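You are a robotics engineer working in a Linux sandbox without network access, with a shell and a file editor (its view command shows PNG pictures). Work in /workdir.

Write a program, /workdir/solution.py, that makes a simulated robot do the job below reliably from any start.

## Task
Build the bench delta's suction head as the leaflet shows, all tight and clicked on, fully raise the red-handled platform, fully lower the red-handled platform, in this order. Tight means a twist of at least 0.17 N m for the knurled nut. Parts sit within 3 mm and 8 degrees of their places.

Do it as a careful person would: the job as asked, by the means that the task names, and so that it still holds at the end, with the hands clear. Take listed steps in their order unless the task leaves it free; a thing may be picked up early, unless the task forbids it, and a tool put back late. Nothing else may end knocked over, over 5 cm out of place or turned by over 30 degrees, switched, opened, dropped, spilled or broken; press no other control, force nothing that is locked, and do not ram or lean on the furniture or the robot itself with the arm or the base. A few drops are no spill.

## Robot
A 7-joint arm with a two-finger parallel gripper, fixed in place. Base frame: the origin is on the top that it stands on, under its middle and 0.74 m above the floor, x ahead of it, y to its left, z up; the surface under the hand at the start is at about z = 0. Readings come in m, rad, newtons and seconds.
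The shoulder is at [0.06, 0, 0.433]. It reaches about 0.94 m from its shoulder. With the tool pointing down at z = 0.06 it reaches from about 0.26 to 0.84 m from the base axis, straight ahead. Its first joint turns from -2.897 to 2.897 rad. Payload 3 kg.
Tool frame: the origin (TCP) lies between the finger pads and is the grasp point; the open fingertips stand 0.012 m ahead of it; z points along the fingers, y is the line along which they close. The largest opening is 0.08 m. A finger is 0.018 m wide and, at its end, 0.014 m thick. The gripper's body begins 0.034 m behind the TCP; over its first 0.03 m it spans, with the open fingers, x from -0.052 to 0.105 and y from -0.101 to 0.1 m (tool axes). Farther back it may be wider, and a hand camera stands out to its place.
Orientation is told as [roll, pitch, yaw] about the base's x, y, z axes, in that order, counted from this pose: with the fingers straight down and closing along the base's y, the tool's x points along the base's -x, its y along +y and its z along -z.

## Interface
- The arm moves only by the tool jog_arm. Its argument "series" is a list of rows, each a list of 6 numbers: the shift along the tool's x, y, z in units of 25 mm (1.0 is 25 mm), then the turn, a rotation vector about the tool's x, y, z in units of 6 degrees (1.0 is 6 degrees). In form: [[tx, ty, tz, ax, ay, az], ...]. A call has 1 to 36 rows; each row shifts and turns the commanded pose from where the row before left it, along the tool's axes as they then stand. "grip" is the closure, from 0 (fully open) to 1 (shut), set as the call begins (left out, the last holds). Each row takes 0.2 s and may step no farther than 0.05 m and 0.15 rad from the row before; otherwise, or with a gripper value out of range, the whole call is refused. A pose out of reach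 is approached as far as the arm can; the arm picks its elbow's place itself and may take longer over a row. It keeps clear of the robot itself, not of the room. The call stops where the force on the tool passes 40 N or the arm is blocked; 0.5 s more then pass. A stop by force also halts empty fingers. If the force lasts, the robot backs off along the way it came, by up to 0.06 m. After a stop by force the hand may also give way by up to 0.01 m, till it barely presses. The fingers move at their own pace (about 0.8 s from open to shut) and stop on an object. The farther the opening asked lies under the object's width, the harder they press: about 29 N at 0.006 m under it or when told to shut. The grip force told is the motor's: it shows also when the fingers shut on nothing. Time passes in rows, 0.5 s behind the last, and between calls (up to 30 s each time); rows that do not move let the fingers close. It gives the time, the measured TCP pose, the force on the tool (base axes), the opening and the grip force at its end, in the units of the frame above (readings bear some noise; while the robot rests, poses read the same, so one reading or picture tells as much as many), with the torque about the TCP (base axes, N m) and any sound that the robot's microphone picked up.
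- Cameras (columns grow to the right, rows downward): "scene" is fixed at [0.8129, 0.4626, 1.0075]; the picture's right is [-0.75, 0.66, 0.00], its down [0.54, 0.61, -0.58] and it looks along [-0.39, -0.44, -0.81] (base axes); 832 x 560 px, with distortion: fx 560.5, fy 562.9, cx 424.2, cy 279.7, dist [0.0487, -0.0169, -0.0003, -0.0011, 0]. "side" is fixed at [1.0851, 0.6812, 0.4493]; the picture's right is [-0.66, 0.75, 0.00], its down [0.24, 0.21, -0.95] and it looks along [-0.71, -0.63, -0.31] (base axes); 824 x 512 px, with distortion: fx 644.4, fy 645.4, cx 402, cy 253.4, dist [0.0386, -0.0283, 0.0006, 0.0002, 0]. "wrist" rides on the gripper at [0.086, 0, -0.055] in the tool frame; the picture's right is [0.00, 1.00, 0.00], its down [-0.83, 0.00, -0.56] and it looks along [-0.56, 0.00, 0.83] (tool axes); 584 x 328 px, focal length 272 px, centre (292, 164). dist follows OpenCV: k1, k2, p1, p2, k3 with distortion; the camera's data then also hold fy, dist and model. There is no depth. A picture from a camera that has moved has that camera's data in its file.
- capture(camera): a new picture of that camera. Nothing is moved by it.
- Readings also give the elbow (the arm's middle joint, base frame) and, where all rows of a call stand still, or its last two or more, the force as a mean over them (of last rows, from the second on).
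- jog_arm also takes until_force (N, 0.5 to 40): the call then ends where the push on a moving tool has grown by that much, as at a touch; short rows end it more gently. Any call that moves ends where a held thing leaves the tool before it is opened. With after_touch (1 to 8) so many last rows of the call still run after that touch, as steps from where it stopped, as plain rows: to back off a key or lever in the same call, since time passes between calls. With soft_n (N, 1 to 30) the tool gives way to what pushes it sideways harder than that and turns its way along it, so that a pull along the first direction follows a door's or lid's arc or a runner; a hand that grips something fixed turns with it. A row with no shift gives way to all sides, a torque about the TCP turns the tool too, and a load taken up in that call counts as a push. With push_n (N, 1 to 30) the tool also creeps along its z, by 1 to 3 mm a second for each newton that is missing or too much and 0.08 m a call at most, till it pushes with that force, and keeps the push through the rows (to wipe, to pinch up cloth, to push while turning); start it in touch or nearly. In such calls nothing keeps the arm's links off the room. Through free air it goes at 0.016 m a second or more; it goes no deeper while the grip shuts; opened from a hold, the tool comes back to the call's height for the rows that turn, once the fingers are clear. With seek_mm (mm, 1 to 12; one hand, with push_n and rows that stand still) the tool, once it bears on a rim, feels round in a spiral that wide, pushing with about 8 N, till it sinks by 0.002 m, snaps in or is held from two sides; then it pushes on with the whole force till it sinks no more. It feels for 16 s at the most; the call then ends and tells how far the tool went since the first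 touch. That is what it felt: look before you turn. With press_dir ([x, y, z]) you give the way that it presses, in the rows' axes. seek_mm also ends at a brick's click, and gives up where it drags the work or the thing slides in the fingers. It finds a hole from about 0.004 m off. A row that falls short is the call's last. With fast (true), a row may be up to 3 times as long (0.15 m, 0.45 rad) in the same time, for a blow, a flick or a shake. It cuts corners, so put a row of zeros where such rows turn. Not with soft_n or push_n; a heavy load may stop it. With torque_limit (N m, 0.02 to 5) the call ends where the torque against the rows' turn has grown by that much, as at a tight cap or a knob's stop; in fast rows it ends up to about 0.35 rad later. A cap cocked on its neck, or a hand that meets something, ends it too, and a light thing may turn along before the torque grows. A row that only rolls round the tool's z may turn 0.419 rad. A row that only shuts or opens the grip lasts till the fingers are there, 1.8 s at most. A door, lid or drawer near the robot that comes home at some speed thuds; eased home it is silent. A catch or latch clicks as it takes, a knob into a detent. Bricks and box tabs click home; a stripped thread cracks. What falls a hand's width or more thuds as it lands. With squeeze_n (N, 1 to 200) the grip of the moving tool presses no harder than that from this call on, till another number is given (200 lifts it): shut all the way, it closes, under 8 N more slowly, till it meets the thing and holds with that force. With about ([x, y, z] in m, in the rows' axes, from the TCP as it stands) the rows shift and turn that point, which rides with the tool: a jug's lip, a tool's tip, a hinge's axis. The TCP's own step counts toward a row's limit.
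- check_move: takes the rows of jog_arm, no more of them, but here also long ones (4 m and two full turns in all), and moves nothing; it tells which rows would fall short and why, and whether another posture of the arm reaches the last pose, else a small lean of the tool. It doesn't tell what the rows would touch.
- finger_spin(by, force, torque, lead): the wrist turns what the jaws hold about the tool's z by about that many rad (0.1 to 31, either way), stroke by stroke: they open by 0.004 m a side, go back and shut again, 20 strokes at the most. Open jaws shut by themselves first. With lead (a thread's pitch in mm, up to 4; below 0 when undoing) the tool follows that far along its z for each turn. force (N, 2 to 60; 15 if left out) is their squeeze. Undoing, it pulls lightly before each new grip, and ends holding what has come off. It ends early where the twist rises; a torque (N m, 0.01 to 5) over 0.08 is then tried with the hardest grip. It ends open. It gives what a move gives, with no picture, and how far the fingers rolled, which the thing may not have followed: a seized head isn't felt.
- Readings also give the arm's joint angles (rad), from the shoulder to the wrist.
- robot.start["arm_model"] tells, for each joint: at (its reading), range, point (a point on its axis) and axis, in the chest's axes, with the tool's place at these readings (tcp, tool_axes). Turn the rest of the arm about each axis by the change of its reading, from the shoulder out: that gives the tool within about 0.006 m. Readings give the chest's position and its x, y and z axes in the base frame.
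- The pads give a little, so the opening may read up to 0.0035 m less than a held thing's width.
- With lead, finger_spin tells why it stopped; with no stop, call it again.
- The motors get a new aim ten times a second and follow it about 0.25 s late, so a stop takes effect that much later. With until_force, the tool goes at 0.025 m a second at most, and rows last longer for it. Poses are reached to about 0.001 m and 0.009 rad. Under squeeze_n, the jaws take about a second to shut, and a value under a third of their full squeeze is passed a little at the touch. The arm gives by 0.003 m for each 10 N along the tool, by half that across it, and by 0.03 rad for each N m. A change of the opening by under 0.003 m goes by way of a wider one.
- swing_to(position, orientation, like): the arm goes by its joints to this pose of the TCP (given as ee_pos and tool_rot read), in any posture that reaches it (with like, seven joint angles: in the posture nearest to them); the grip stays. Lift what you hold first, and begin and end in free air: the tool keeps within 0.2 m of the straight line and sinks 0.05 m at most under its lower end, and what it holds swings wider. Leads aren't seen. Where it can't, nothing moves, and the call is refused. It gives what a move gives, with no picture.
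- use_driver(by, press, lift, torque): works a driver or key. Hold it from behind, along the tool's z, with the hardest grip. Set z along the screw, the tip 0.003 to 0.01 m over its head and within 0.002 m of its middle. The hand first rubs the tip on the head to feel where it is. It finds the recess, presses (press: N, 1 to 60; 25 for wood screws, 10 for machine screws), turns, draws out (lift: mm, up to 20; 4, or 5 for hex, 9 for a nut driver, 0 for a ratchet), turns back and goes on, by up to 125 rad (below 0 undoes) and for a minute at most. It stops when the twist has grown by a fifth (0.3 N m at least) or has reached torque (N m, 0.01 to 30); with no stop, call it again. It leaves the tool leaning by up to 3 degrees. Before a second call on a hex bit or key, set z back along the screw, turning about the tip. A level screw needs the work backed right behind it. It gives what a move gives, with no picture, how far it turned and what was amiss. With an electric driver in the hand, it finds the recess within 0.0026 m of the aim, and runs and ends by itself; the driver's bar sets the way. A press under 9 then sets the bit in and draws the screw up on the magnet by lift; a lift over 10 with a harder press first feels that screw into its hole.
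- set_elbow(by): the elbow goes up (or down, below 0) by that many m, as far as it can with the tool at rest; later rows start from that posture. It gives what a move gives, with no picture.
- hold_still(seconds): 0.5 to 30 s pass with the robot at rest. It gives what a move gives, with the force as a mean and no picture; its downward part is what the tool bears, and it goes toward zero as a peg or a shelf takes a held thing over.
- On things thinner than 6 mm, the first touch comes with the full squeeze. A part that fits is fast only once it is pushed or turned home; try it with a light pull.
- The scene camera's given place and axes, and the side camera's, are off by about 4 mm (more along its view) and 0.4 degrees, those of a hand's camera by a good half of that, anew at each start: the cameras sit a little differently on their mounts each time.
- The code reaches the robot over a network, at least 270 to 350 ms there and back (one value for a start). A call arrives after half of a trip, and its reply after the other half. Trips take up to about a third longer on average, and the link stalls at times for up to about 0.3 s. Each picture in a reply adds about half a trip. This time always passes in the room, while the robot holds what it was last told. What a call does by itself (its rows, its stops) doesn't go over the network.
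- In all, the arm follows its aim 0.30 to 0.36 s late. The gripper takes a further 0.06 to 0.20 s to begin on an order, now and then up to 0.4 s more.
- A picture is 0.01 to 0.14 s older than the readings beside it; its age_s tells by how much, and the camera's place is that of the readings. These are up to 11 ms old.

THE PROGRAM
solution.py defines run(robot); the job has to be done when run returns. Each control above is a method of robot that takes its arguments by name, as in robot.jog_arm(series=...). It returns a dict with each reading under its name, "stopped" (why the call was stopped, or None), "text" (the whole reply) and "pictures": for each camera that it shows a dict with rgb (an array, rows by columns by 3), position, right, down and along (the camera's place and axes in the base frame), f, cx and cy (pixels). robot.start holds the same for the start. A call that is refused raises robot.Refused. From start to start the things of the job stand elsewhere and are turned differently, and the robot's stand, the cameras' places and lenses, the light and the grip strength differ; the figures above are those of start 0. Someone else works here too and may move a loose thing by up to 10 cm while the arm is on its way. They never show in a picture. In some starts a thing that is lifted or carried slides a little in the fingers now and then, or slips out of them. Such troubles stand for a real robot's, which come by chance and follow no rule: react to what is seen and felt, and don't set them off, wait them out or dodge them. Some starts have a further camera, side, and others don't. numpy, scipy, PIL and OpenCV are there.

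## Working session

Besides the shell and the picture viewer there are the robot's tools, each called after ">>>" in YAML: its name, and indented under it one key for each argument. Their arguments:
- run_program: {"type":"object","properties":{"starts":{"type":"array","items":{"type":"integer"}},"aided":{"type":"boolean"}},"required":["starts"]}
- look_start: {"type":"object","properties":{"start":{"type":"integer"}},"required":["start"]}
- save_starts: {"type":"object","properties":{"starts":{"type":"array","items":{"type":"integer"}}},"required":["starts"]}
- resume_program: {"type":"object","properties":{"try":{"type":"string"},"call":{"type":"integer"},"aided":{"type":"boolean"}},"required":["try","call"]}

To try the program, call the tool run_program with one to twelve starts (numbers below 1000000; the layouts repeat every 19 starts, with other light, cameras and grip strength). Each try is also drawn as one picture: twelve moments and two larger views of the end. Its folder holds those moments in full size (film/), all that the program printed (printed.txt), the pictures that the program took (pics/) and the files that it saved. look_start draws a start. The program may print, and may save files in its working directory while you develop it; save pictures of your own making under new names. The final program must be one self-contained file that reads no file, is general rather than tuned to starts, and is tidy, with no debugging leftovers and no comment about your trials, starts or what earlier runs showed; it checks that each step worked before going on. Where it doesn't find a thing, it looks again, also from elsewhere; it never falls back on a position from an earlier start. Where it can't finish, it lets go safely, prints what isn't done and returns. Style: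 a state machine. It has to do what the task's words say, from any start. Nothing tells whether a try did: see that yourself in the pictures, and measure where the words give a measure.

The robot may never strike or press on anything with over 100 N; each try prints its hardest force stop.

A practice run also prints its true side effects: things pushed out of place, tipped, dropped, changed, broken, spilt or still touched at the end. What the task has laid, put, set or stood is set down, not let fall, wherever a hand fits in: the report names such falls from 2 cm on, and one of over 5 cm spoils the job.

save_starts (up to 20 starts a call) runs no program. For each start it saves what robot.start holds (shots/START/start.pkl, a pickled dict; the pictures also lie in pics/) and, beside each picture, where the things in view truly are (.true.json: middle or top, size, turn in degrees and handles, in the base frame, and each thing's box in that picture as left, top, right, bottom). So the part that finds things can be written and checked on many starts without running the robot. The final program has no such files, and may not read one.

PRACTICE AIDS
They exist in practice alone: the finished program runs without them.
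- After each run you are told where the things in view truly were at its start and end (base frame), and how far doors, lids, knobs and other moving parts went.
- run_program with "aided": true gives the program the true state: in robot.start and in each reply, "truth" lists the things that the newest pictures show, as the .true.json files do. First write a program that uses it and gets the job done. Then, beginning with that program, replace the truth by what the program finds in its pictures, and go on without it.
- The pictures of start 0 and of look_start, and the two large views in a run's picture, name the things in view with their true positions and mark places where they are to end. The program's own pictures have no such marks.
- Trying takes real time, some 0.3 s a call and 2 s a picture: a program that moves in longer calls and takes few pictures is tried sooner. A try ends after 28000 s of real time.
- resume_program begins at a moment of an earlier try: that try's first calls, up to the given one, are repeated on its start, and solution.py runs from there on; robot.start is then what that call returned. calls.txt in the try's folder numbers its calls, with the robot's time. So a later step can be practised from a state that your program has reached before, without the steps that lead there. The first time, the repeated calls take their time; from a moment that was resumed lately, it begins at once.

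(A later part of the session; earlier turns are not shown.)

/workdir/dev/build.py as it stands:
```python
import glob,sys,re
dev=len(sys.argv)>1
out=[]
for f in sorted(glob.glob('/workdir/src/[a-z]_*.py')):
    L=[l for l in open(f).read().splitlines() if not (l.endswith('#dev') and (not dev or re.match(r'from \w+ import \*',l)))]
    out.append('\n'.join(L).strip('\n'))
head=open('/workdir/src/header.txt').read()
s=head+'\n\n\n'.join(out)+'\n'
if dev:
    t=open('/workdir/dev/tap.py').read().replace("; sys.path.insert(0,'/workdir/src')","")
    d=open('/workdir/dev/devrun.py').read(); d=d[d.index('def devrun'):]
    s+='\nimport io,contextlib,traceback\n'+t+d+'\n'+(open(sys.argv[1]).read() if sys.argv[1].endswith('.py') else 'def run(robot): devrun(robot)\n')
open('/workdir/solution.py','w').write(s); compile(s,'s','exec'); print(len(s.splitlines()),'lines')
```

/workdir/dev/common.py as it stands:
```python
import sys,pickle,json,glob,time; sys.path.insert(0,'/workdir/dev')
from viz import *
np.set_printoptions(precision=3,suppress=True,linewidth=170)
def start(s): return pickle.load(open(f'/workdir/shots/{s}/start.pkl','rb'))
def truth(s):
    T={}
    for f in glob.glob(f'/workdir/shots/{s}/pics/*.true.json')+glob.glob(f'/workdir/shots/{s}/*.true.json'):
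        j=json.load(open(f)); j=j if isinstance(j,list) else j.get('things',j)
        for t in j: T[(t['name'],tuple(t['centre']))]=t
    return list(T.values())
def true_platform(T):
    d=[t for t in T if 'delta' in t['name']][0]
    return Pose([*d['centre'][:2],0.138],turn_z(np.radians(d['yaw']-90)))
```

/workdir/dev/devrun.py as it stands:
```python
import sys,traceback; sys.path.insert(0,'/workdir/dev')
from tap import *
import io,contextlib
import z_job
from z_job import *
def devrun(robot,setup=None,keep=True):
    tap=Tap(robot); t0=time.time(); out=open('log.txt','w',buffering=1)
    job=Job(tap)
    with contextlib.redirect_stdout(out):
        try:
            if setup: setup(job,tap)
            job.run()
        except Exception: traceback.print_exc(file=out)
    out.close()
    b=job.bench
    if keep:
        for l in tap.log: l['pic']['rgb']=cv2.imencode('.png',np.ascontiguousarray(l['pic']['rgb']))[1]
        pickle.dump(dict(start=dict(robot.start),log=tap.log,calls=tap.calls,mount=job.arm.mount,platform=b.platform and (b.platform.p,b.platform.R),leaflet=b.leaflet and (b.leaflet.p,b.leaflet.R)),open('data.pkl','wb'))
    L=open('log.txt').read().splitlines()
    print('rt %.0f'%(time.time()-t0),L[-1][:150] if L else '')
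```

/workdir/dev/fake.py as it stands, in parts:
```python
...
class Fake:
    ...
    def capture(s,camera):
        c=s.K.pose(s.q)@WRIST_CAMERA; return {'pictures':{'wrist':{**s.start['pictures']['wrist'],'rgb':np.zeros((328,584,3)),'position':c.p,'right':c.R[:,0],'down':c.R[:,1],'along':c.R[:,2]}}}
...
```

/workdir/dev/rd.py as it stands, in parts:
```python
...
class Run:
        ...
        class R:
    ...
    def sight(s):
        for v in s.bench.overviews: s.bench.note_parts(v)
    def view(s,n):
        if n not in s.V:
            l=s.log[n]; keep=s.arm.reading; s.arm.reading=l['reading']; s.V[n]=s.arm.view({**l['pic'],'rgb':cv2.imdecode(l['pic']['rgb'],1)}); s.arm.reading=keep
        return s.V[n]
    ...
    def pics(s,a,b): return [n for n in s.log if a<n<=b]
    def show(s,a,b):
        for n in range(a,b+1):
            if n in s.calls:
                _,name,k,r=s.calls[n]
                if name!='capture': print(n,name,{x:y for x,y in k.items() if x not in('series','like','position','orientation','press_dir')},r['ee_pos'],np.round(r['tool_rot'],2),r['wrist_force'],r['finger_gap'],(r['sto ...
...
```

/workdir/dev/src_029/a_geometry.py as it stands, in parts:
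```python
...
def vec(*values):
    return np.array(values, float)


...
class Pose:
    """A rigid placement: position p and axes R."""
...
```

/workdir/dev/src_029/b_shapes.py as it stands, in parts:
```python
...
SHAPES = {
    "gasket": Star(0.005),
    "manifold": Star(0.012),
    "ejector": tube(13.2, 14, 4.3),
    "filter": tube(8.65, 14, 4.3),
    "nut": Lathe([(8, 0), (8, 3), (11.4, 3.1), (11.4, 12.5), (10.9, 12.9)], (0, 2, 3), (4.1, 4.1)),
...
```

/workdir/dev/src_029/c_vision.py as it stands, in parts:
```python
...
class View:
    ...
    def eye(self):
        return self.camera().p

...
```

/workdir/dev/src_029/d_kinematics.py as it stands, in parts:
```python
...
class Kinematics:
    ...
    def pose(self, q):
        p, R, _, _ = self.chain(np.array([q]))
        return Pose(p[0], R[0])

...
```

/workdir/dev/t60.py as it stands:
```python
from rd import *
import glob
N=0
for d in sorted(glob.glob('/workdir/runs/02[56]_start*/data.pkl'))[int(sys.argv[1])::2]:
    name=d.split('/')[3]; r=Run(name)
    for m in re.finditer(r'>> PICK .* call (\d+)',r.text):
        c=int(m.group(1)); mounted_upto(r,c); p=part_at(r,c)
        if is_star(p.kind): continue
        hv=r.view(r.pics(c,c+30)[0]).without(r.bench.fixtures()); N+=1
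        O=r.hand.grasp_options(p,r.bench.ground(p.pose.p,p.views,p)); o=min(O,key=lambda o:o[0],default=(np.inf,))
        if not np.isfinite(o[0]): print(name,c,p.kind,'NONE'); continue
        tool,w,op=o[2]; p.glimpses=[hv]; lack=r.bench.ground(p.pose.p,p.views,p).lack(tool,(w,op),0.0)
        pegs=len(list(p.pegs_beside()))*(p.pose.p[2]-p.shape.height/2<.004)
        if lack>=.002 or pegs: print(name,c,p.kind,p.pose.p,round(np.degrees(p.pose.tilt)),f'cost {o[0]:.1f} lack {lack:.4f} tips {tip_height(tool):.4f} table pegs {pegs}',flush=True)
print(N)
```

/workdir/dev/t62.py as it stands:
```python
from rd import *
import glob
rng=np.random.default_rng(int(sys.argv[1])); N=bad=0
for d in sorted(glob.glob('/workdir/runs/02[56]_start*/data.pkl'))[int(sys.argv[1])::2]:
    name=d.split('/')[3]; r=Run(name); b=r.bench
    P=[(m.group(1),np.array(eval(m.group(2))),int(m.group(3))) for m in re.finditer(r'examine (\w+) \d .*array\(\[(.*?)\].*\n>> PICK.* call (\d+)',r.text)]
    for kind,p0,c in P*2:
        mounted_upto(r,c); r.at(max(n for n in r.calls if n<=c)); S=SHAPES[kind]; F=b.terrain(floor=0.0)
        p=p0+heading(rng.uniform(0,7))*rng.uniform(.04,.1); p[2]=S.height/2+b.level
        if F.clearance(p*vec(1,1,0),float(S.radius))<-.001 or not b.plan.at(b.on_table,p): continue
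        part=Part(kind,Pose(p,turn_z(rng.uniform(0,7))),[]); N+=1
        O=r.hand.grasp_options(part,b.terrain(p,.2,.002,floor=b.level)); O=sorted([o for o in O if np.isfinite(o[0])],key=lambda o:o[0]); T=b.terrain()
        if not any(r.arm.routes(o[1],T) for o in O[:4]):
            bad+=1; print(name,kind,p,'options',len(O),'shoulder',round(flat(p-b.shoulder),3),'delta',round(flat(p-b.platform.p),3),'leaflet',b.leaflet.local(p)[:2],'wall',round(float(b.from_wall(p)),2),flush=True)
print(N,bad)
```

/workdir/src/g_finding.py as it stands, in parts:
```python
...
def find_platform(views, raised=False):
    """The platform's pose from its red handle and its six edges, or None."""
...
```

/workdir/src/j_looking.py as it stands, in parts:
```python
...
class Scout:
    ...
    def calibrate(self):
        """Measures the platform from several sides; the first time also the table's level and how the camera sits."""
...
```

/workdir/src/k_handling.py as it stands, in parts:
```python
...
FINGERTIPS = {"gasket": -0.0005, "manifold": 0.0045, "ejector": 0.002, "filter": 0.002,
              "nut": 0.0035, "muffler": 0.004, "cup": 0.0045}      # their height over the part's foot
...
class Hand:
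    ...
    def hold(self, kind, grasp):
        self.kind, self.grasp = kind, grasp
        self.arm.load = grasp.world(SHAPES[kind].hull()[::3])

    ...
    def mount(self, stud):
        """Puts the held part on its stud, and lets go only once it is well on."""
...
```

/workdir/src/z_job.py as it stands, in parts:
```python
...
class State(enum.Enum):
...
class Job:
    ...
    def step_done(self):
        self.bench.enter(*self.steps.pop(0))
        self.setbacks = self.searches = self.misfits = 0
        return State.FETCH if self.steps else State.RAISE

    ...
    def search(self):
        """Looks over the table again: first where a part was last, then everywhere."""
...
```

```bash
cd /workdir; cat src/k_handling.py
```

```text
from j_looking import *  #dev

# ------------------------------------------------------------------ handling

FINGERTIPS = {"gasket": -0.0005, "manifold": 0.0045, "ejector": 0.002, "filter": 0.002,
              "nut": 0.0035, "muffler": 0.004, "cup": 0.0045}      # their height over the part's foot
CLICKING = ("muffler", "cup")
EITHER_WAY_UP = ("filter", "ejector")
LEANS = np.radians(np.arange(-50, 36, 5))
LYING_COST = 4.0            # of a move that leaves a part on its side
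STAR_GRIP = 0.027           # how far out a star's arm is gripped
THREAD_START = 0.038        # where the foot of a loose nut rests, over the platform
THREAD_PITCH = 1.25
ON_SEAT = 0.0025
NUT_TORQUE = 0.26
HANDLE_WIDTH = 0.016


def grip_width(kind):
    return 2 * (Star.ARM_HALF_WIDTH if is_star(kind) else SHAPES[kind].radius)


def lean_cost(lean):
    return 4 * abs(lean) + 0.5 * (lean != 0)


def tip_depth(R):
    """How far the lowest corner of the fingertips lies under the TCP."""
    return 0.012 * abs(R[2, 2]) + 0.009 * abs(R[2, 0])


def tip_height(tool):
    return tool.p[2] - tip_depth(tool.R)


def setting_costs(kind, axis):
    """For each lean, how poorly a part ends that is set down with this axis in the tool frame.

    Near enough to upright it rights itself; failing that it had best lie on its side.
    """
    shape = SHAPES[kind]
    tilts = np.array([angle_between(tool_axes(0, lean) @ axis, UP) for lean in LEANS])
    if kind in EITHER_WAY_UP:
        tilts = np.minimum(tilts, np.pi - tilts)
    steady = 0.2 if is_star(kind) else 0.65 * np.arctan(shape.radii[0] / (0.55 * shape.height))
    return np.where(tilts < steady, tilts / steady, LYING_COST + 3 * np.abs(tilts - np.pi / 2)) + 0.5 * LEANS ** 2


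def star_grasps(part):
    """Across one of its arms."""
    for arm, side, lean in itertools.product(STUD_ANGLES - STUD_ANGLES[0], (0, np.pi), LEANS):
        R = part.pose.R @ tool_axes(arm + side, lean)
        for out, penalty in ((STAR_GRIP, 0.0), (STAR_GRIP + 0.008, 1.0)):
            foot = part.pose.world(out * heading(arm) - UP * part.shape.height / 2)
            tool = Pose(foot + UP * (FINGERTIPS[part.kind] + tip_depth(R)), R)
            yield penalty + lean_cost(lean), tool, grip_width(part.kind)


def standing_grasps(part):
    """From any side; one that is upside down is taken so that it can be laid on its side."""
    foot = part.pose.p + UP * (FINGERTIPS[part.kind] - part.shape.height / 2)
    for lean in LEANS:
        penalty = lean_cost(lean) if part.upright else setting_costs(part.kind, part.pose.axis @ tool_axes(0, lean)).min()
        for yaw, aside in itertools.product(YAWS, (0.0, -0.004, 0.004)):
            R = tool_axes(yaw, lean)
            tool = Pose(foot + aside * heading(yaw) + UP * tip_depth(R), R)
            yield penalty + 400 * abs(aside), tool, grip_width(part.kind)


def lying_grasps(part):
    """Round the middle, so that it can be stood up; failing that from any side, to take it elsewhere."""
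    shape, pose = part.shape, part.pose
    foot = pose.p + UP * (0.0015 - shape.rest_height(pose.tilt))
    for side, lean in itertools.product((0, np.pi), LEANS):
        R = tool_axes(bearing(pose.axis) + side, lean)
        tool = Pose(foot + 0.2 * shape.height * pose.axis * vec(1, 1, 0) + UP * tip_depth(R), R)
        yield setting_costs(part.kind, pose.axis @ R).min() + 0.5 * lean ** 2, tool, grip_width(part.kind)
    for skew, lean in itertools.product(YAWS, LEANS[::2]):
        R = tool_axes(bearing(pose.axis) + skew, lean)
        across = shape.hull() @ pose.R.T @ R[:, 1]
        tool = Pose(foot + R[:, 1] * (across.min() + across.max()) / 2 + UP * tip_depth(R), R)
        yield LYING_COST + 0.5 + abs(np.sin(2 * skew)) + abs(lean), tool, np.ptp(across)


def grasps(part):
    """The ways to close on a part, each as (penalty, tool pose, width), the best first."""
    ways = star_grasps if is_star(part.kind) else standing_grasps if part.standing else lying_grasps
    return sorted(ways(part), key=lambda grasp: grasp[0])


def squeezed(shape, grasp, gap):
    """How a tilted part sits once the fingers have closed on it: held by its ends, or round its side."""
    ways = ((vec(0, np.copysign(1, grasp.axis[1]), 0), shape.height), (unit(grasp.axis * vec(1, 0, 1)), 2 * shape.radius))
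    axis, _ = min(ways, key=lambda way: angle_between(way[0], grasp.axis) + 200 * abs(way[1] - gap))
    return Pose(grasp.p * vec(1, 0, 1), turn_onto(grasp.axis, axis) @ grasp.R)


class Hand:
    """Picks parts up, sets them down and mounts them, and works the platform's handle."""

    def __init__(self, arm, bench, scout):
        self.arm, self.bench, self.scout = arm, bench, scout
        self.kind = None        # of the part that was picked up last
        self.grasp = None       # its pose in the tool frame
        self.misses = []        # tool poses at which a grasp has failed

    @property
    def holding(self):
        return len(self.arm.load) > 0

    def hold(self, kind, grasp):
        self.kind, self.grasp = kind, grasp
        self.arm.load = grasp.world(SHAPES[kind].hull()[::3])

    def release(self):
        self.arm.load = self.arm.load[:0]
        self.arm.grip(min(self.arm.gap + 0.012, 0.08))

    def past_load(self, view):
        """A view with the held part left out."""
        return view.without([(view.tool @ self.grasp).world(piece) for piece in SHAPES[self.kind].pieces()])

    # ---- taking

    def misses_near(self, tool):
        return [miss for miss in self.misses if flat(miss.p - tool.p) < 0.01]

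    def grasp_options(self, part, ground):
        """The grasps that the ground and the arm allow, as take_up needs them."""
        arm, terrain = self.arm, self.bench.terrain()
        options, least = [], np.inf
        for penalty, tool, width in grasps(part):
            if penalty + 0.4 > least:
                break
            for miss in self.misses_near(tool):
                penalty += 1.5 * (abs(miss.R[:, 1] @ tool.R[:, 1]) > 0.85) + 1.5 * (miss.R[:, 0] @ tool.R[:, 0] > 0.95)
            for spare, margin, tight in ((0.012, 0.002, 0.0), (0.007, 0.002, 0.5), (0.005, 0.0, 2.0)):
                gaps = (width, width + spare)
                lack = ground.lack(tool, gaps, margin)
                raised = tool.shifted(UP * lack)
                if penalty + tight < least and (lack == 0 or tip_height(raised) < part.highest_grip):
                    crowded = ground.lack(raised, gaps, 0.006) > 0.002
                    cost, q = arm.approach(raised, terrain, 0.05)
                    cost += penalty + tight + 0.4 * crowded + 80 * lack
                    options.append((cost, q, (raised, *gaps)))
                    least = min(least, cost)
        return options

    def go_over(self, part):
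        """Goes over the best grasp. Where the pictures show room for none, the hand is left to feel for it."""
        bench, place = self.bench, part.pose.p
        ground = bench.ground(place, part.views, part)
        for doubted in (0.0, 0.05, 1.0):
            trusted = bench.terrain(place, 0.2, 0.002, floor=bench.level)
            trusted.height = np.where(flat(ground.grid() - place) < doubted, trusted.height, ground.height)
            try:
                return self.arm.take_up(self.grasp_options(part, trusted), bench.terrain())
            except NoWay:
                continue
        raise NoWay(f"the hand can't get at the {part.kind}")

    def line_up(self, part):
        """Hovers over a grasp that the picture from there bears out; gives its tool pose, width and opening."""
        arm = self.arm
        for _ in range(2):
            tool, width, opening = self.go_over(part)
            self.misses.append(tool)
            arm.grip(opening)
            if arm.pose.p[2] - tool.p[2] > 0.06:
                arm.feel(tool.shifted(UP * 0.05), 6, 0.01)
            from_part = part.pose.inverse() @ tool
            self.scout.confirm(part)
            tool = part.pose @ from_part
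            lack = self.bench.ground(part.pose.p, part.views, part).lack(tool, (width, opening), 0.0)
            note("grasp", "lean", round(np.degrees(angle_between(tool.axis, -UP))), "opening", round(opening - width, 3), "tips", round(tip_height(tool), 4), "lack", round(lack, 4))  #dev
            if lack < 0.002:
                break
        return tool, width, opening

    def pick(self, part):
        arm, kind = self.arm, part.kind
        tool, width, opening = self.line_up(part)
        above = tool.shifted(UP * (part.shape.height + 0.004))
        if arm.feel(above) > 0.006 or arm.stopped:
            raise Trouble("the hand met something on its way down")
        arm.reach(above)
        if arm.feel(tool, 4, 0.003) > 0.003 and tip_height(arm.pose) > part.highest_grip - 0.001:
            raise Trouble("the fingers met something beside the part")
        if arm.stopped:
            arm.shift(UP * 0.001)
        grasp = (tool.inverse() @ part.pose).shifted(-tool.local(arm.pose.p) * vec(1, 0, 1))
        arm.grip(0)
        if not 0.55 * (width if part.standing else part.shape.height) < arm.gap < width + 0.002:
            arm.grip(opening)
            raise Gone(f"the fingers did not close on the {kind}")
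        if part.standing and arm.force > 2.5 + 2 * len(self.misses_near(tool)):
            arm.grip(opening)
            raise Trouble(f"the fingers caught something along with the {kind}")
        self.misses.pop()
        self.hold(kind, grasp if part.standing else squeezed(part.shape, grasp, arm.gap))
        self.bench.forget(part.pose.p, part.shape.radius)
        arm.shift(UP * 0.025, 0.006)

    def check_grasp(self, view):
        """Measures how the part sits in the fingers now."""
        shape, start = SHAPES[self.kind], view.tool @ self.grasp
        pivot, hinge = view.tool.world(UP * 0.007), view.tool.R[:, 1]
        slid = [Pose(pivot + turn(hinge * angle) @ (start.p - pivot) - UP * drop, turn(hinge * angle) @ start.R)
                for drop in np.arange(-0.002, 0.011, 0.001) for angle in np.radians(np.arange(-24, 25, 3))]
        slid = max(slid, key=lambda pose: view.agreement(*view.trace(shape, pose)[1:], 1.0).mean())
        star = is_star(self.kind)
        poses = [fit(shape, start, [view], vec(0.0007, 0.0004, 0.0007, 0.005 * star, 0.01, 0.01 * star), (3, 2, 1.5), view.tool.R),
                 fit(shape, slid, [view], vec(0.001, 0.0004, 0.002, 0.01 * star, 0.05, 0.02 * star), (4, 3, 2, 1.5), view.tool.R)]
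        shares = [support(shape, pose, [view])[0] - 0.08 * i for i, pose in enumerate(poses)]
        note("in hand", np.round(shares, 2), [(np.round(view.tool.R.T @ (pose.p - start.p) * 1000, 1), round(np.degrees(angle_between(pose.axis, start.axis)), 1)) for pose in poses])  #dev
        if max(shares) > 0.3:
            self.hold(self.kind, view.tool.inverse() @ poses[np.argmax(shares)])

    # ---- setting down

    def righting_cost(self, tool, ground, terrain):
        """How hard it is to stand the held part up later, if it is laid on its side from this pose."""
        ways = grasps(Part(self.kind, tool @ self.grasp, []))[:4]
        return min([5.0] + [self.arm.approach(way, terrain, 0.05)[0] for _, way, width in ways
                            if ground.lack(way, (width, width + 0.012)) < 0.003])

    def setting_options(self, spot, ground):
        arm, shape, terrain = self.arm, SHAPES[self.kind], self.bench.terrain()
        hull, costs = self.grasp.world(shape.hull()), setting_costs(self.kind, self.grasp.axis)
        options = []
        for i in np.argsort(costs)[:3]:
            for yaw in YAWS:
                R = tool_axes(yaw, LEANS[i])
                tool = Pose(spot - R @ self.grasp.p * vec(1, 1, 0), R)
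                tool.p[2] = self.bench.level + max(tip_depth(R), -(hull @ R[2]).min())
                lack = ground.lack(tool, (arm.gap, arm.gap + 0.012), 0.006)
                if lack < 0.004 and ground.clearance(tool.world(hull), 0.012).min() > -0.002:
                    cost, q = arm.approach(tool, terrain, 0.04)
                    if costs[i] >= LYING_COST and np.isfinite(cost):
                        cost += self.righting_cost(tool, ground, terrain)
                    options.append((cost + costs[i] + 80 * lack, q, tool))
        return options

    def set_down(self):
        """Sets the held part down on the bare table, as upright as it can; gives the place."""
        arm, bench = self.arm, self.bench
        for _, spot in zip(range(5), bench.free_spots(arm.pose.p, SHAPES[self.kind].radius)):
            try:
                view = self.scout.look_at(spot, 0.26, np.radians(-22))
                self.check_grasp(view)
                ground = bench.ground(spot, [self.past_load(view)])
                tool = arm.take_up(self.setting_options(spot, ground), bench.terrain())
            except NoWay:
                continue
            arm.feel(tool.shifted(UP * 0.008))
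            left = arm.feel(tool.shifted(-UP * 0.004), 2.5, 0.001)
            note("set down", np.round(spot, 3), "left", round(left, 4), "lean", round(np.degrees(angle_between(tool.axis, -UP))), "tilt", round(np.degrees((tool @ self.grasp).tilt)))  #dev
            if left < 0.016:
                arm.shift(UP * 0.0007)
                place = (arm.pose @ self.grasp).p
                self.release()
                arm.shift(UP * 0.03, 0.006)
                return place
        raise NoWay("no free place to set the part down")

    # ---- mounting

    def over_stud(self, stud, yaw):
        """The tool's pose with the held part's foot on the stud's tip."""
        top = self.bench.stud_top(stud) + UP * SHAPES[self.kind].height / 2
        return Pose(top, self.bench.platform.R @ turn_z(yaw)) @ self.grasp.inverse()

    @property
    def free_slide(self):
        """How far the held part may be left to slide on by itself, where the hand doesn't fit in."""
        return {"gasket": 0.024, "manifold": 0.02, "ejector": 0.015, "filter": 0.015, "nut": 0.008}.get(self.kind, 0.0)

    def mounting_options(self, stud, depth):
        arm, bench = self.arm, self.bench
        near, terrain = bench.terrain(bench.platform.p, 0.25, 0.002, floor=0.0), bench.terrain()
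        gap = max(arm.gap, 0.02)
        options = []
        for yaw in STUD_ANGLES if is_star(self.kind) else YAWS:
            home = self.over_stud(stud, yaw).shifted(-UP * depth)
            lack = near.lack(home, (gap, gap + 0.012))
            if lack <= self.free_slide:
                cost, q = arm.approach(home.shifted(UP * lack), terrain, depth - lack + 0.018, 1.7 * (self.kind == "nut"))
                options.append((cost + 40 * lack, q, yaw))
        return options

    def seek(self, push):
        """Feels for the hole, and pushes the part on."""
        down = (-UP @ self.arm.pose.R).tolist()
        self.arm.call("jog_arm", series=[STILL] * 3, push_n=push, seek_mm=4, press_dir=down)

    def is_fast(self):
        """Tries the held part with a light pull."""
        return self.arm.feel(self.arm.aim.shifted(UP * 0.005), 3, 0.001) > 0.0025

    def mount(self, stud):
        """Puts the held part on its stud, and lets go only once it is well on."""
        arm, bench, kind = self.arm, self.bench, self.kind
        depth = STUD_LENGTH - (THREAD_START if kind == "nut" else SEATS[kind])
        yaw = arm.take_up(self.mounting_options(stud, depth), bench.terrain())
        view = arm.look()
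        self.check_grasp(view)
        self.scout.check_platform(self.past_load(view))
        top = self.over_stud(stud, yaw)
        near, gap = bench.terrain(bench.platform.p, 0.25, 0.002, floor=0.0), max(arm.gap, 0.02)
        lack = near.lack(top.shifted(-UP * depth), (gap, gap + 0.012))
        if lack > self.free_slide + 0.004:
            raise NoWay(f"the hand doesn't fit as it holds the {kind}")
        arm.reach(top.shifted(UP * 0.004))
        arm.clicked = False

        def home():
            note("  mount", "sunk", round((top.p[2] - arm.pose.p[2]) * 1000, 1), "of", round((depth - lack) * 1000, 1), "aside", np.round((arm.pose.p - top.p)[:2] * 1000, 1), arm.clicked, arm.reading["wrist_force"])  #dev
            return arm.clicked if kind in CLICKING else top.p[2] - arm.pose.p[2] > depth - max(lack + 0.002, 0.005)

        def sink(force):
            for beyond, step in ((-0.004, 0.002), (0.003, 0.001)):
                way = arm.aim.p[2] - (top.p[2] - depth - beyond)
                if way > 0 and not arm.shift(-UP * way, step, until_force=force):
                    return

        sink(6)
        if not home() and arm.pose.p[2] < top.p[2] - 0.006:
            sink(9)
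        if not home():
            self.seek(12 if kind in CLICKING else 8)
        if not (home() or kind in CLICKING and arm.pose.p[2] < top.p[2] - 0.005 and self.is_fast()):
            arm.jog(Pose(vec(*arm.pose.p[:2], top.p[2] + 0.015), arm.pose.R), 0.004, until_force=15)
            raise Trouble(f"the {kind} did not go home on its stud")
        self.release()
        arm.jog(Pose(vec(*arm.pose.p[:2], top.p[2] + 0.02), arm.pose.R), 0.008, until_force=6)

    def press(self, kind, stud):
        """Presses on a part's top with the fingertips; gives how far it then stands over its seat."""
        arm, terrain, seat = self.arm, self.bench.terrain(), self.bench.platform @ seat_of(kind, stud)
        top = seat.shifted(UP * (SHAPES[kind].height / 2 + 0.012))
        tools = [top @ Pose(STAR_GRIP * is_star(kind) * heading(yaw), tool_axes(yaw + side))
                 for yaw in (YAWS[::8] if is_star(kind) else YAWS[:12]) for side in (0, np.pi)]
        tool = arm.take_up([(*arm.approach(tool, terrain, 0.02), tool) for tool in tools], terrain)
        arm.grip(2 * STUD_RADIUS + 0.004)
        hover = arm.aim
        arm.reach(Pose(vec(*tool.p[:2], hover.p[2]), tool.R))
        arm.feel(tool.shifted(-UP * 0.005), 12 if kind in CLICKING else 5, 0.002)
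        over = arm.pose.p[2] - tool.p[2]
        note("pressed", kind, round(over * 1000, 1))  #dev
        arm.feel(hover, 10)
        if over < -0.0035:
            raise Gone(f"there is no {kind} on the stud")
        return over

    def over_seat(self, kind, stud, allowed):
        """How far a part stands over its seat: by sight, and by touch where that leaves doubt."""
        view = self.arm.look()
        seen = self.scout.over_seat(kind, stud, view)
        if seen == np.inf:
            self.scout.check_platform(view)
            seen = self.scout.over_seat(kind, stud, view)
        return seen if seen <= allowed else self.press(kind, stud)

    def tighten(self, stud, over):
        """Spins a nut that stands so far over its seat down its stud, and tightens it."""
        arm, bench, opening = self.arm, self.bench, grip_width("nut") + 0.012
        terrain = bench.terrain()
        hover = bench.stud_top(stud) + UP * 0.027
        tools = [Pose(hover, tool_axes(yaw)) for yaw in np.append(facing(arm.pose), YAWS)]
        options = [(*arm.posture([tool, tool.shifted(-UP * 0.04)], terrain, 1.7), tool) for tool in tools]
        tool = arm.take_up(options, terrain)
        arm.grip(opening)
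        arm.reach(tool)
        grip = tool.shifted(UP * (bench.platform.p[2] + SEATS["nut"] + over + FINGERTIPS["nut"] + 0.0125 - hover[2]))
        if arm.feel(grip, 4, 0.003) > 0.003:
            raise Trouble("the fingers met something beside the nut")
        seated = grip.p[2] - over
        for _ in range(6):
            if arm.pose.p[2] < seated:
                arm.feel(Pose(vec(*arm.pose.p[:2], seated + 0.001), arm.pose.R), 6, 0.003)
            turns = (arm.pose.p[2] - seated + 0.002) * 1000 / THREAD_PITCH
            arm.call("finger_spin", by=float(np.clip(2 * np.pi * turns, 10, 31)), force=15, torque=NUT_TORQUE,
                     lead=THREAD_PITCH)
            note("spin", {k: v for k, v in arm.reading.items() if k in ("stopped", "fingers rolled", "strokes", "ee_pos", "tool_rot", "heard")})  #dev
            if arm.stopped:
                break
        tight = "torque asked for" in arm.stopped
        arm.grip(0)
        z0, f0 = arm.pose.p[2], arm.reading["wrist_force"]  #dev
        arm.feel(arm.aim.shifted(-UP * 0.009), 6, 0.001)        # the thread may have drawn the platform up
        note("pushed down", round((z0 - arm.pose.p[2]) * 1000, 1), arm.gap, f0, arm.reading["wrist_force"])  #dev
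        arm.grip(opening)
        arm.feel(Pose(vec(*arm.pose.p[:2], hover[2]), arm.pose.R), 6, 0.008)
        if not tight or self.over_seat("nut", stud, ON_SEAT) > ON_SEAT:
            raise Trouble("the nut is not tight on its seat")

    # ---- the platform

    def take_handle(self):
        arm, bench = self.arm, self.bench
        self.scout.check_platform(self.scout.look_at(bench.platform.p + UP * 0.02, 0.22, np.radians(-20)))
        near, terrain = bench.terrain(bench.platform.p, 0.3, 0.002, floor=0.0, handle=False), bench.terrain()
        opening = HANDLE_WIDTH + 0.016
        options = []
        for yaw in (0, np.pi):
            for lean in LEANS[::2]:
                tool = bench.platform @ Pose(HANDLE + vec(0.002, 0, 0.006), tool_axes(yaw, lean))
                if near.lack(tool, (HANDLE_WIDTH, opening), 0.004) == 0:
                    cost, q = arm.approach(tool, terrain, STROKE + 0.01)
                    options.append((cost + abs(lean), q, tool))
        tool = arm.take_up(options, terrain)
        arm.grip(opening)
        arm.feel(tool.shifted(UP * 0.025))
        arm.reach(tool.shifted(UP * 0.025))
        if arm.feel(tool, 4, 0.003) > 0.003:
            raise Trouble("the fingers met something beside the handle")
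        arm.grip(0)
        note("handle", arm.gap, np.round(tool.axis, 2), arm.reading["wrist_force"])  #dev
        if abs(arm.gap - HANDLE_WIDTH) > 0.005:
            arm.grip(opening)
            raise Trouble("the fingers did not close on the handle")

    def move_platform(self, way):
        """Takes the held handle up (1) or down (-1) to its stop; gives the TCP's height there."""
        arm = self.arm
        for force in (7, 10):
            if arm.feel(arm.aim.shifted(UP * way * (STROKE + 0.01)), force, 0.003) < 0.004:
                raise Trouble("the handle has left the fingers")
        return arm.pose.p[2]
```

```bash
cd /workdir/dev; (timeout 500 python t60.py 0 > /tmp/t60_0.txt 2>&1 &  timeout 500 python t60.py 1 > /tmp/t60_1.txt 2>&1 ; wait); grep -c . /tmp/t60_*.txt; grep -h "NONE\|Error" /tmp/t60_*.txt; tail -n1 /tmp/t60_*.txt
```

```text
/tmp/t60_0.txt:12
/tmp/t60_1.txt:10
026_start120 404 muffler NONE
==> /tmp/t60_0.txt <==
107

==> /tmp/t60_1.txt <==
118
```

```bash
cd /workdir/dev; (timeout 500 python t62.py 0 > /tmp/t62_0.txt 2>&1 &  timeout 500 python t62.py 1 > /tmp/t62_1.txt 2>&1 ; wait); cat /tmp/t62_*.txt
```

```text
026_start125 filter [0.6101 0.0738 0.0055] options 0 shoulder 0.555 delta 0.124 leaflet [0.2936 0.3709] wall 0.67
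241 1
026_start126 nut [ 0.7607 -0.494   0.0054] options 0 shoulder 0.857 delta 0.434 leaflet [0.0735 0.7202] wall 0.22
253 1
```

```bash
cd /workdir; cat dev/replay_tpl.py; cat dev/tap.py; cat dev/rd.py; grep -n ">>" runs/029_start142/log.txt | tail -30; tail -40 runs/029_start142/log.txt | cut -c1-200
```

```text
import pickle, cv2, numpy as np
NAME, A, B = "027_start120", 330, 391
def run(robot):
    calls = pickle.loads(bytes.fromhex(CALLS))
    for n, name, k in calls:
        r = getattr(robot, name)(**k)
        if name != "capture":
            p = robot.capture(camera="scene")["pictures"]["scene"]["rgb"]
            cv2.imwrite(f"s{n}.jpg", np.asarray(p)[..., ::-1])
            print(n, name, r["ee_pos"], r["wrist_force"], r["stopped"], r.get("heard"))
import sys,pickle,time; sys.path.insert(0,'/workdir/src')
import numpy as np
np.set_printoptions(precision=4,suppress=True,linewidth=200,legacy='1.25')
class Tap:
    """wraps robot, logs"""
    def __init__(s,robot,verbose=False): s.r=robot; s.start=robot.start; s.Refused=robot.Refused; s.log=[]; s.last=robot.start; s.truth=robot.start.get('truth'); s.n=0; s.verbose=verbose; s.calls=[]; s.t0=time.time(); s.limit=5400
    def __getattr__(s,name):
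        def f(**k):
            if time.time()-s.t0>s.limit or s.n>2500: raise RuntimeError('dev watchdog')
            try: x=getattr(s.r,name)(**k)
            except s.r.Refused as e: print('   REFUSED',name,str(e)[:100]); raise
            finally: s.n+=1
            if 'ee_pos' in x: s.last=x
            r={a:b for a,b in s.last.items() if a not in('truth','pictures','arm_model')}
            s.calls.append((s.n,name,k,r))
            st=x.get('stopped') or ''
            if s.verbose and name!='capture' or x.get('heard') or st and 'as much as was asked' not in st: print('   #%d'%s.n,name,{a:b for a,b in k.items() if a not in('series','like','position','orientation','press_dir')},st[:90],x.get('heard') or '',x['ee_pos'],x['wrist_force'],x['finger_gap'])
            if x.get('truth'): s.truth=x['truth']
            if name=='capture': s.log.append(dict(n=s.n,pic=x['pictures'][k['camera']],cam=k['camera'],truth=x.get('truth'),reading=r))
            return x
        return f
"""loads the data of a dev run"""
import sys; sys.path.insert(0,'/workdir/dev')
from common import *
from z_job import *
import re
np.set_printoptions(precision=4,suppress=True,linewidth=200,legacy='1.25')
class Run:
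    def __init__(s,name):
        d=s.d=pickle.load(open(f'/workdir/runs/{name}/data.pkl','rb'))
        class R:
            start=d['start']
            class Refused(Exception): pass
        s.job=j=Job(R); s.arm,s.bench,s.hand=j.arm,j.bench,j.hand; s.arm.mount[:]=d['mount']; b=s.bench; b.platform=Pose(*d['platform']); b.leaflet=d['leaflet'] and Pose(*d['leaflet']); b.surveyed=True; b.level=min(b.platform.p[2]-PLATFORM_HEIGHT,0.001)
        s.log={l['n']:l for l in d['log']}; s.calls={c[0]:c for c in d['calls']}; s.V={}
        s.text=open(f'/workdir/runs/{name}/log.txt').read()
        end=int(re.search(r'>> MEASURE.*call (\d+)',s.text).group(1))
        P=d['start']['pictures']; s.fixed=[View(P[c]) for c in ('scene','side') if c in P]
        b.overviews=[s.view(n) for n in s.log if n<=end][::-1]
        for v in s.fixed+b.overviews: b.note_table(v)
    def sight(s):
        for v in s.bench.overviews: s.bench.note_parts(v)
    def view(s,n):
        if n not in s.V:
            l=s.log[n]; keep=s.arm.reading; s.arm.reading=l['reading']; s.V[n]=s.arm.view({**l['pic'],'rgb':cv2.imdecode(l['pic']['rgb'],1)}); s.arm.reading=keep
        return s.V[n]
    def at(s,n): s.arm.reading=s.calls[n][3]; s.arm.aim=s.arm.pose
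    def pics(s,a,b): return [n for n in s.log if a<n<=b]
    def show(s,a,b):
        for n in range(a,b+1):
            if n in s.calls:
                _,name,k,r=s.calls[n]
                if name!='capture': print(n,name,{x:y for x,y in k.items() if x not in('series','like','position','orientation','press_dir')},r['ee_pos'],np.round(r['tool_rot'],2),r['wrist_force'],r['finger_gap'],(r['stopped'] or '')[:60],r.get('heard') or '')
def hmap(t,top=0.045): return cv2.applyColorMap(np.uint8(np.clip(t.height/top,0,1)*255),cv2.COLORMAP_VIRIDIS)[::-1].copy()
def small(v,k=0.6): return cv2.resize(np.uint8(v.rgb[...,::-1]),None,fx=k,fy=k,interpolation=cv2.INTER_AREA)
import j_looking,k_handling,collections
j_looking.note=k_handling.note=lambda *a:None
def part_at(r,c):
    """the Part that was to be picked at call c"""
    L=r.text.splitlines(); i=[k for k,l in enumerate(L) if l.startswith('>> PICK') and l.endswith(f'call {c}')][0]
    m=re.match(r'examine (\w+) (\d) .*array\(\[(.*?)\]',L[i-1]); V=[r.view(n) for n in r.pics(0,c)[::-1][:int(m.group(2))]]
    r.at(max(n for n in r.calls if n<=c)); return Part(m.group(1),locate(m.group(1),np.array(eval(m.group(3))),V)[0][1],V)
def mounted_upto(r,c):
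    r.bench.mounted=[]; st=[m for m in re.finditer(r">> \w+ \[\('(\w+)', (\d)\)\] t \S+ call (\d+)",r.text) if int(m.group(3))<=c][-1]
    for k,s in STEPS[:STEPS.index((st.group(1),int(st.group(2))))]: r.bench.enter(k,s)
def why(r,options):
    T=r.bench.terrain(); f=sorted([o for o in options if np.isfinite(o[0])],key=lambda o:o[0])
    return f'options {len(options)} finite {len(f)} routes {[len(r.arm.routes(o[1],T)) for o in f[:4]]} start clear {r.arm.clearance(r.arm.joints[None],T,0.016)[0]:.3f} best {[round(o[0],1) for o in f[:2]]}'
176:>> TIGHTEN [('nut', 2)] t 1463.3 call 369
184:>> FETCH [('muffler', 3)] t 1704.7 call 382
187:>> PICK [('muffler', 3)] t 1712.6 call 386
190:>> MOUNT [('muffler', 3)] t 1732.3 call 396
198:>> CHECK [('muffler', 3)] t 1754.9 call 409
200:>> FETCH [('cup', 0)] t 1754.9 call 410
203:>> PICK [('cup', 0)] t 1768.7 call 416
206:>> MOUNT [('cup', 0)] t 1786.3 call 426
213:>> CHECK [('cup', 0)] t 1807.7 call 437
215:>> FETCH [('cup', 1)] t 1807.7 call 438
218:>> PICK [('cup', 1)] t 1824.9 call 445
221:>> MOUNT [('cup', 1)] t 1840.7 call 453
225:>> MEASURE [('cup', 1)] t 1850.2 call 457
231:>> MEASURE [('cup', 1)] t 1901.8 call 484
237:>> MEASURE [('cup', 1)] t 1946.5 call 510
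241:>> MEASURE [('cup', 1)] t 1990.6 call 534
243:>> MEASURE [('cup', 1)] t 2026.5 call 552
245:>> MEASURE [('cup', 1)] t 2066.1 call 570
247:>> MEASURE [('cup', 1)] t 2104.7 call 588
249:>> MEASURE [('cup', 1)] t 2148.2 call 608
251:>> MEASURE [('cup', 1)] t 2189.8 call 628
253:>> MEASURE [('cup', 1)] t 2231.3 call 648
255:>> MEASURE [('cup', 1)] t 2273.1 call 668
257:>> MEASURE [('cup', 1)] t 2314.2 call 688
259:>> MEASURE [('cup', 1)] t 2353.3 call 707
261:>> MEASURE [('cup', 1)] t 2397.8 call 727
263:>> MEASURE [('cup', 1)] t 2439.3 call 747
265:>> MEASURE [('cup', 1)] t 2480.9 call 767
267:>> GIVE_UP [('cup', 1)] t 2521.4 call 787
270:>> PARK [('cup', 1)] t 2541.2 call 796
   REFUSED swing_to it found no way there; nothing moved
   REFUSED swing_to it found no way there; nothing moved
   REFUSED swing_to it found no way there; nothing moved
   REFUSED swing_to it found no way there; nothing moved
MEASURE: the close pictures don't bear out the platform's place
>> MEASURE [('cup', 1)] t 1946.5 call 510
   REFUSED swing_to it found no way there; nothing moved
   REFUSED swing_to it found no way there; nothing moved
MEASURE: the close pictures don't bear out the platform's place
>> MEASURE [('cup', 1)] t 1990.6 call 534
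MEASURE: the close pictures don't bear out the platform's place
>> MEASURE [('cup', 1)] t 2026.5 call 552
MEASURE: the close pictures don't bear out the platform's place
>> MEASURE [('cup', 1)] t 2066.1 call 570
MEASURE: the close pictures don't bear out the platform's place
>> MEASURE [('cup', 1)] t 2104.7 call 588
MEASURE: the close pictures don't bear out the platform's place
>> MEASURE [('cup', 1)] t 2148.2 call 608
MEASURE: the close pictures don't bear out the platform's place
>> MEASURE [('cup', 1)] t 2189.8 call 628
MEASURE: the close pictures don't bear out the platform's place
>> MEASURE [('cup', 1)] t 2231.3 call 648
MEASURE: the close pictures don't bear out the platform's place
>> MEASURE [('cup', 1)] t 2273.1 call 668
MEASURE: the close pictures don't bear out the platform's place
>> MEASURE [('cup', 1)] t 2314.2 call 688
MEASURE: the close pictures don't bear out the platform's place
>> MEASURE [('cup', 1)] t 2353.3 call 707
MEASURE: the close pictures don't bear out the platform's place
>> MEASURE [('cup', 1)] t 2397.8 call 727
MEASURE: the close pictures don't bear out the platform's place
>> MEASURE [('cup', 1)] t 2439.3 call 747
MEASURE: the close pictures don't bear out the platform's place
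>> MEASURE [('cup', 1)] t 2480.9 call 767
MEASURE: the close pictures don't bear out the platform's place
>> GIVE_UP [('cup', 1)] t 2521.4 call 787
in hand [0.04 0.09] [(array([-0.1,  0. , -0.2]), 0.0), (array([-0.4,  0.1,  3.7]), 18.4)]
set down [0.29 0.29 0.  ] left 0.0057 lean 25 tilt 2
>> PARK [('cup', 1)] t 2541.2 call 796
Not done: mount a cup, mount a cup, raise the platform, lower the platform
```

```bash
cd /workdir/dev; sed -n 214,232p ../runs/029_start142/log.txt | cut -c1-220; sed -n 1,8p ../runs/029_start142/log.txt | cut -c1-200
cat > mk_settle.py <<'EOF'
from rd import *
name,call,left,kind=sys.argv[1],int(sys.argv[2]),int(sys.argv[3]),sys.argv[4]
r=Run(name); b=r.bench; r.arm.mount[:]=0; r.V={}
a=int(re.search(r'>> MEASURE.*call (\d+)',r.text).group(1)); e=int(re.search(r'>> FETCH.*call (\d+)',r.text).group(1))
b.overviews=[r.view(n) for n in r.log if n<=a][::-1]
b.platform=find_platform(b.overviews); b.level=None
it=iter(r.pics(a,e)); r.job.scout.look_at=lambda *x:r.view(next(it))
r.job.scout.calibrate(); r.sight()
print(b.platform.p,b.level,r.arm.mount)
S=dict(platform=(b.platform.p,b.platform.R),leaflet=(b.leaflet.p,b.leaflet.R),level=b.level,mount=r.arm.mount.copy(),blue=np.packbits(b.blue),sighted=b.sighted,cast=r.arm.cast,start={k:v for k,v in r.d['start'].items() if k!='pictures'})
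r.show(call-8,call+4)
open('exp_settle.py','w').write(f'''
S=pickle.loads(bytes.fromhex("{pickle.dumps(S).hex()}"))
def setup(job,tap):
    b=job.bench; b.platform=Pose(*S['platform']); b.leaflet=Pose(*S['leaflet']); b.level=S['level']; job.arm.mount[:]=S['mount']; job.arm.cast=S['cast']
    b.blue=np.unpackbits(S['blue'])[:b.blue.size].reshape(b.blue.shape)>0; b.sighted=S['sighted']; b.surveyed=True
    while len(job.steps)>{left}: job.step_done()
    if "{kind}"!="none": job.hand.hold("{kind}",Pose(vec(0,0,0.012+FINGERTIPS["{kind}"]-SHAPES["{kind}"].height/2),np.eye(3))@Pose(np.zeros(3),job.arm.pose.R.T))
    job.arm.brushed=True
    job.survey=lambda: State.MOUNT if job.hand.holding else State.FETCH
def run(robot):
    if 'pictures' not in robot.start or 'wrist' not in robot.start['pictures']: robot.start['pictures']=robot.capture(camera='wrist')['pictures']
    if 'arm_model' not in robot.start: robot.start['arm_model']=S['start']['arm_model']
    devrun(robot,setup)
''')
EOF
python mk_settle.py 029_start142 453 2 cup; sed -n 1,40p ../src/d_kinematics.py; sed -n 450,458p ../runs/029_start142/calls.txt | cut -c1-200
```

```text
over seat [0.76 0.53 0.3  0.28 0.29 0.31 0.2  0.19 0.19] 0.1
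>> FETCH [('cup', 1)] t 1807.7 call 438
examine cup 1 [(0.85, array([0.3163, 0.0259, 0.0228]), 0)]
examine cup 2 [(0.72, array([0.3167, 0.0264, 0.0207]), 0)]
>> PICK [('cup', 1)] t 1824.9 call 445
hover 0.73 [-0.2  0.2  0. ] 1.0
grasp lean 0 opening 0.012 tips 0.011 lack 0.0
>> MOUNT [('cup', 1)] t 1840.7 call 453
in hand [0.19 0.37] [(array([-0.2,  0. , -0.3]), 0.0), (array([ 1.7, -0.1,  7.5]), 23.1)]
platform [0.18 0.16] [array([0.1, 0.2, 0. ]), array([-4. ,  3.5,  6.5])]
MOUNT: the platform is not where it was
>> MEASURE [('cup', 1)] t 1850.2 call 457
   REFUSED swing_to it found no way there; nothing moved
   #459 swing_to {}  pop [0.2654, -0.3535, 0.262] [-0.4, -0.4, 0.0] 0.0265
   REFUSED swing_to it found no way there; nothing moved
   REFUSED swing_to it found no way there; nothing moved
MEASURE: the close pictures don't bear out the platform's place
>> MEASURE [('cup', 1)] t 1901.8 call 484
   REFUSED swing_to it found no way there; nothing moved
>> SURVEY [('gasket', 3)] t 0.0 call 0
>> MEASURE [('gasket', 3)] t 19.7 call 11
>> FETCH [('gasket', 3)] t 44.8 call 21
examine gasket 1 [(0.89, array([ 0.3395, -0.4286,  0.0217]), 0)]
examine gasket 2 [(0.87, array([ 0.3396, -0.4287,  0.0214]), 0)]
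>> PICK [('gasket', 3)] t 53.0 call 25
hover 0.87 [0.5 0.1 0. ] 1.0
grasp lean 0 opening 0.012 tips 0.0184 lack 0.0
[ 0.2599 -0.1851  0.1369] -0.001132378289463165 [-0.0009  0.0004 -0.0007 -0.0042 -0.0009 -0.006  -0.0011]
446 swing_to {} [0.3164, 0.0266, 0.073] [ 0.    0.   -2.36] [-0.1, 0.4, 0.3] 0.0387  
447 jog_arm {'grip': 0.48125000000000007} [0.3166, 0.0267, 0.073] [ 0.    0.   -2.36] [1.3, 0.1, -0.1] 0.0416  
449 jog_arm {'until_force': 5} [0.3164, 0.0266, 0.0553] [ 0.    0.   -2.36] [0.3, -0.7, 0.3] 0.0416  
450 jog_arm {} [0.3165, 0.0267, 0.0555] [ 0.    0.   -2.36] [0.3, 0.2, 0.0] 0.0416  
451 jog_arm {'until_force': 4} [0.3178, 0.028, 0.0242] [ 0.    0.   -2.35] [0.3, -0.5, 0.0] 0.0416  
452 jog_arm {'grip': 1.0} [0.3179, 0.0275, 0.0242] [ 0.    0.   -2.36] [0.3, -0.4, -0.2] 0.0266  
453 jog_arm {} [0.3172, 0.0282, 0.0478] [ 0.    0.   -2.36] [0.3, -0.1, 0.0] 0.0266  
454 jog_arm {'until_force': 15} [0.3168, 0.028, 0.0787] [ 0.    0.   -2.36] [-0.6, -0.2, -0.3] 0.0266  
455 swing_to {} [0.5594, -0.303, 0.2413] [0.27 0.72 2.48] [-0.1, 0.1, 0.8] 0.0266  
456 swing_to {} [0.2103, -0.1905, 0.2331] [0.   0.01 2.62] [0.7, -13.0, 3.9] 0.0264  
from c_vision import *  #dev

# ---------------------------------------------------------------- kinematics


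def dots(a, b):
    return np.sum(a * b, axis=-1)


def spun(v, axis, angle):
    """Vectors turned about a unit axis; all arguments may be stacks."""
    c, s = np.cos(angle)[..., None], np.sin(angle)[..., None]
    return v * c + np.cross(axis, v) * s + axis * dots(axis, v)[..., None] * (1 - c)


def angle_about(axis, a, b):
    """The turn about a unit axis that takes the direction of a to that of b."""
    return np.arctan2(dots(axis, np.cross(a, b)), dots(a, b) - dots(axis, a) * dots(axis, b))


def triad(a, b):
    normal = unit(np.cross(a, b))
    return np.stack([a, normal, np.cross(a, normal)], axis=-1)


class Kinematics:
    """The arm's joints as robot.start describes them. All methods work on many postures at once."""

    def __init__(self, start):
        model = start["arm_model"]
        chest = Pose(start["chest position"], np.array(start["chest axes"]).T)
        self.at = np.array(model["at"])
        self.low, self.high = np.array(model["range"]).T
        self.points = chest.world(np.array(model["point"]))
        self.axes = unit(np.array(model["axis"]) @ chest.R.T)
        self.skews = np.cross(np.eye(3), self.axes[:, None])
        self.tool = chest @ Pose(model["tcp"], np.array(model["tool_axes"]).T)
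        self.shoulder = self.points[0]

    def chain(self, q):
450 1856.8 s swing_to
451 1860.5 s swing_to
452 1860.8 s capture
453 1863.3 s swing_to
454 1863.7 s capture
455 1866.3 s swing_to
456 1866.7 s capture
457 1869.8 s swing_to
458 1870.2 s capture
```

```bash
cd /workdir; grep -n " 1840.7 \| 1824.9 \| 1807.7 " runs/029_start142/calls.txt; python dev/build.py dev/exp_settle.py
```

```text
428:428 1807.7 s jog_arm
435:435 1824.9 s swing_to
444:444 1840.7 s jog_arm
2274 lines
```

>>> resume_program:
  try: "029_start142"
  call: 444

```text
start 142: the program ran to its end; ended at 2091 s after 97 calls; force stops 0; side effects: none; picture: runs/030_start142/film.png
truly, at the start (base frame, m): bench delta middle [0.26, -0.185, 0.035], turned 90.0 degrees; star gasket middle [0.327, -0.431, 0.023], turned 103.0 degrees; star manifold middle [0.195, -0.461, 0.026], turned 103.0 degrees; brass filter middle [0.284, 0.203, 0.007], turned -8.0 degrees; brass filter middle [0.454, -0.192, 0.007], turned -3.0 degrees; brass filter middle [0.354, 0.144, 0.015], turned 0.0 degrees; blue ejector middle [0.416, 0.077, 0.015], turned -104.0 degrees; knurled nut middle [0.154, 0.235, 0.007], turned 94.0 degrees; knurled nut middle [0.478, 0.011, 0.007], turned -11.0 degrees; knurled nut middle [0.441, -0.134, 0.007], turned 33.0 degrees; knurled nut middle [0.282, 0.099, 0.015], turned -177.0 degrees; small suction cup middle [0.24, 0.124, 0.022], turned -5.0 degrees; small suction cup middle [0.259, 0.023, 0.022], turned -87.0 degrees; small suction cup middle [0.317, 0.027, 0.022], turned 37.0 degrees; white muffler middle [0.391, 0.246, 0.011], turned -138.0 degrees; red-handled platform middle [0.273, -0.185, 0.137], slid to 0.0001 (shut 0.0, open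 0.06)
truly, at the end (base frame, m): bench delta middle [0.26, -0.187, 0.035], turned 89.0 degrees; star gasket middle [0.267, -0.199, 0.141], turned -151.0 degrees; star manifold middle [0.267, -0.199, 0.149], turned -151.0 degrees; brass filter middle [0.209, -0.187, 0.162], turned 97.0 degrees; brass filter middle [0.286, -0.232, 0.162], turned -83.0 degrees; brass filter middle [0.287, -0.143, 0.162], turned -137.0 degrees; blue ejector middle [0.261, -0.187, 0.162], turned 28.0 degrees; knurled nut middle [0.427, -0.365, 0.007], turned -171.0 degrees; knurled nut middle [0.245, -0.235, 0.145], turned 84.0 degrees; knurled nut middle [0.26, -0.187, 0.175], turned -4.0 degrees; knurled nut middle [0.287, -0.142, 0.175], turned 112.0 degrees; small suction cup middle [0.287, -0.142, 0.201], turned -50.0 degrees; small suction cup middle [0.286, -0.232, 0.201], turned 18.0 degrees; small suction cup middle [0.208, -0.187, 0.201], turned 23.0 degrees; white muffler middle [0.26, -0.187, 0.198], turned -3.0 degrees; red-handled platform middle [0.274, -0.187, 0.137], slid to -0.0 (shut 0.0, open 0.06)
truly, parts that move: red-handled platform slides from 0 (shut) to 60 (open) mm: 0.1 at the start, 0 to 59.9 on the way, -0 at the end
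rt 143 The job is done.
```

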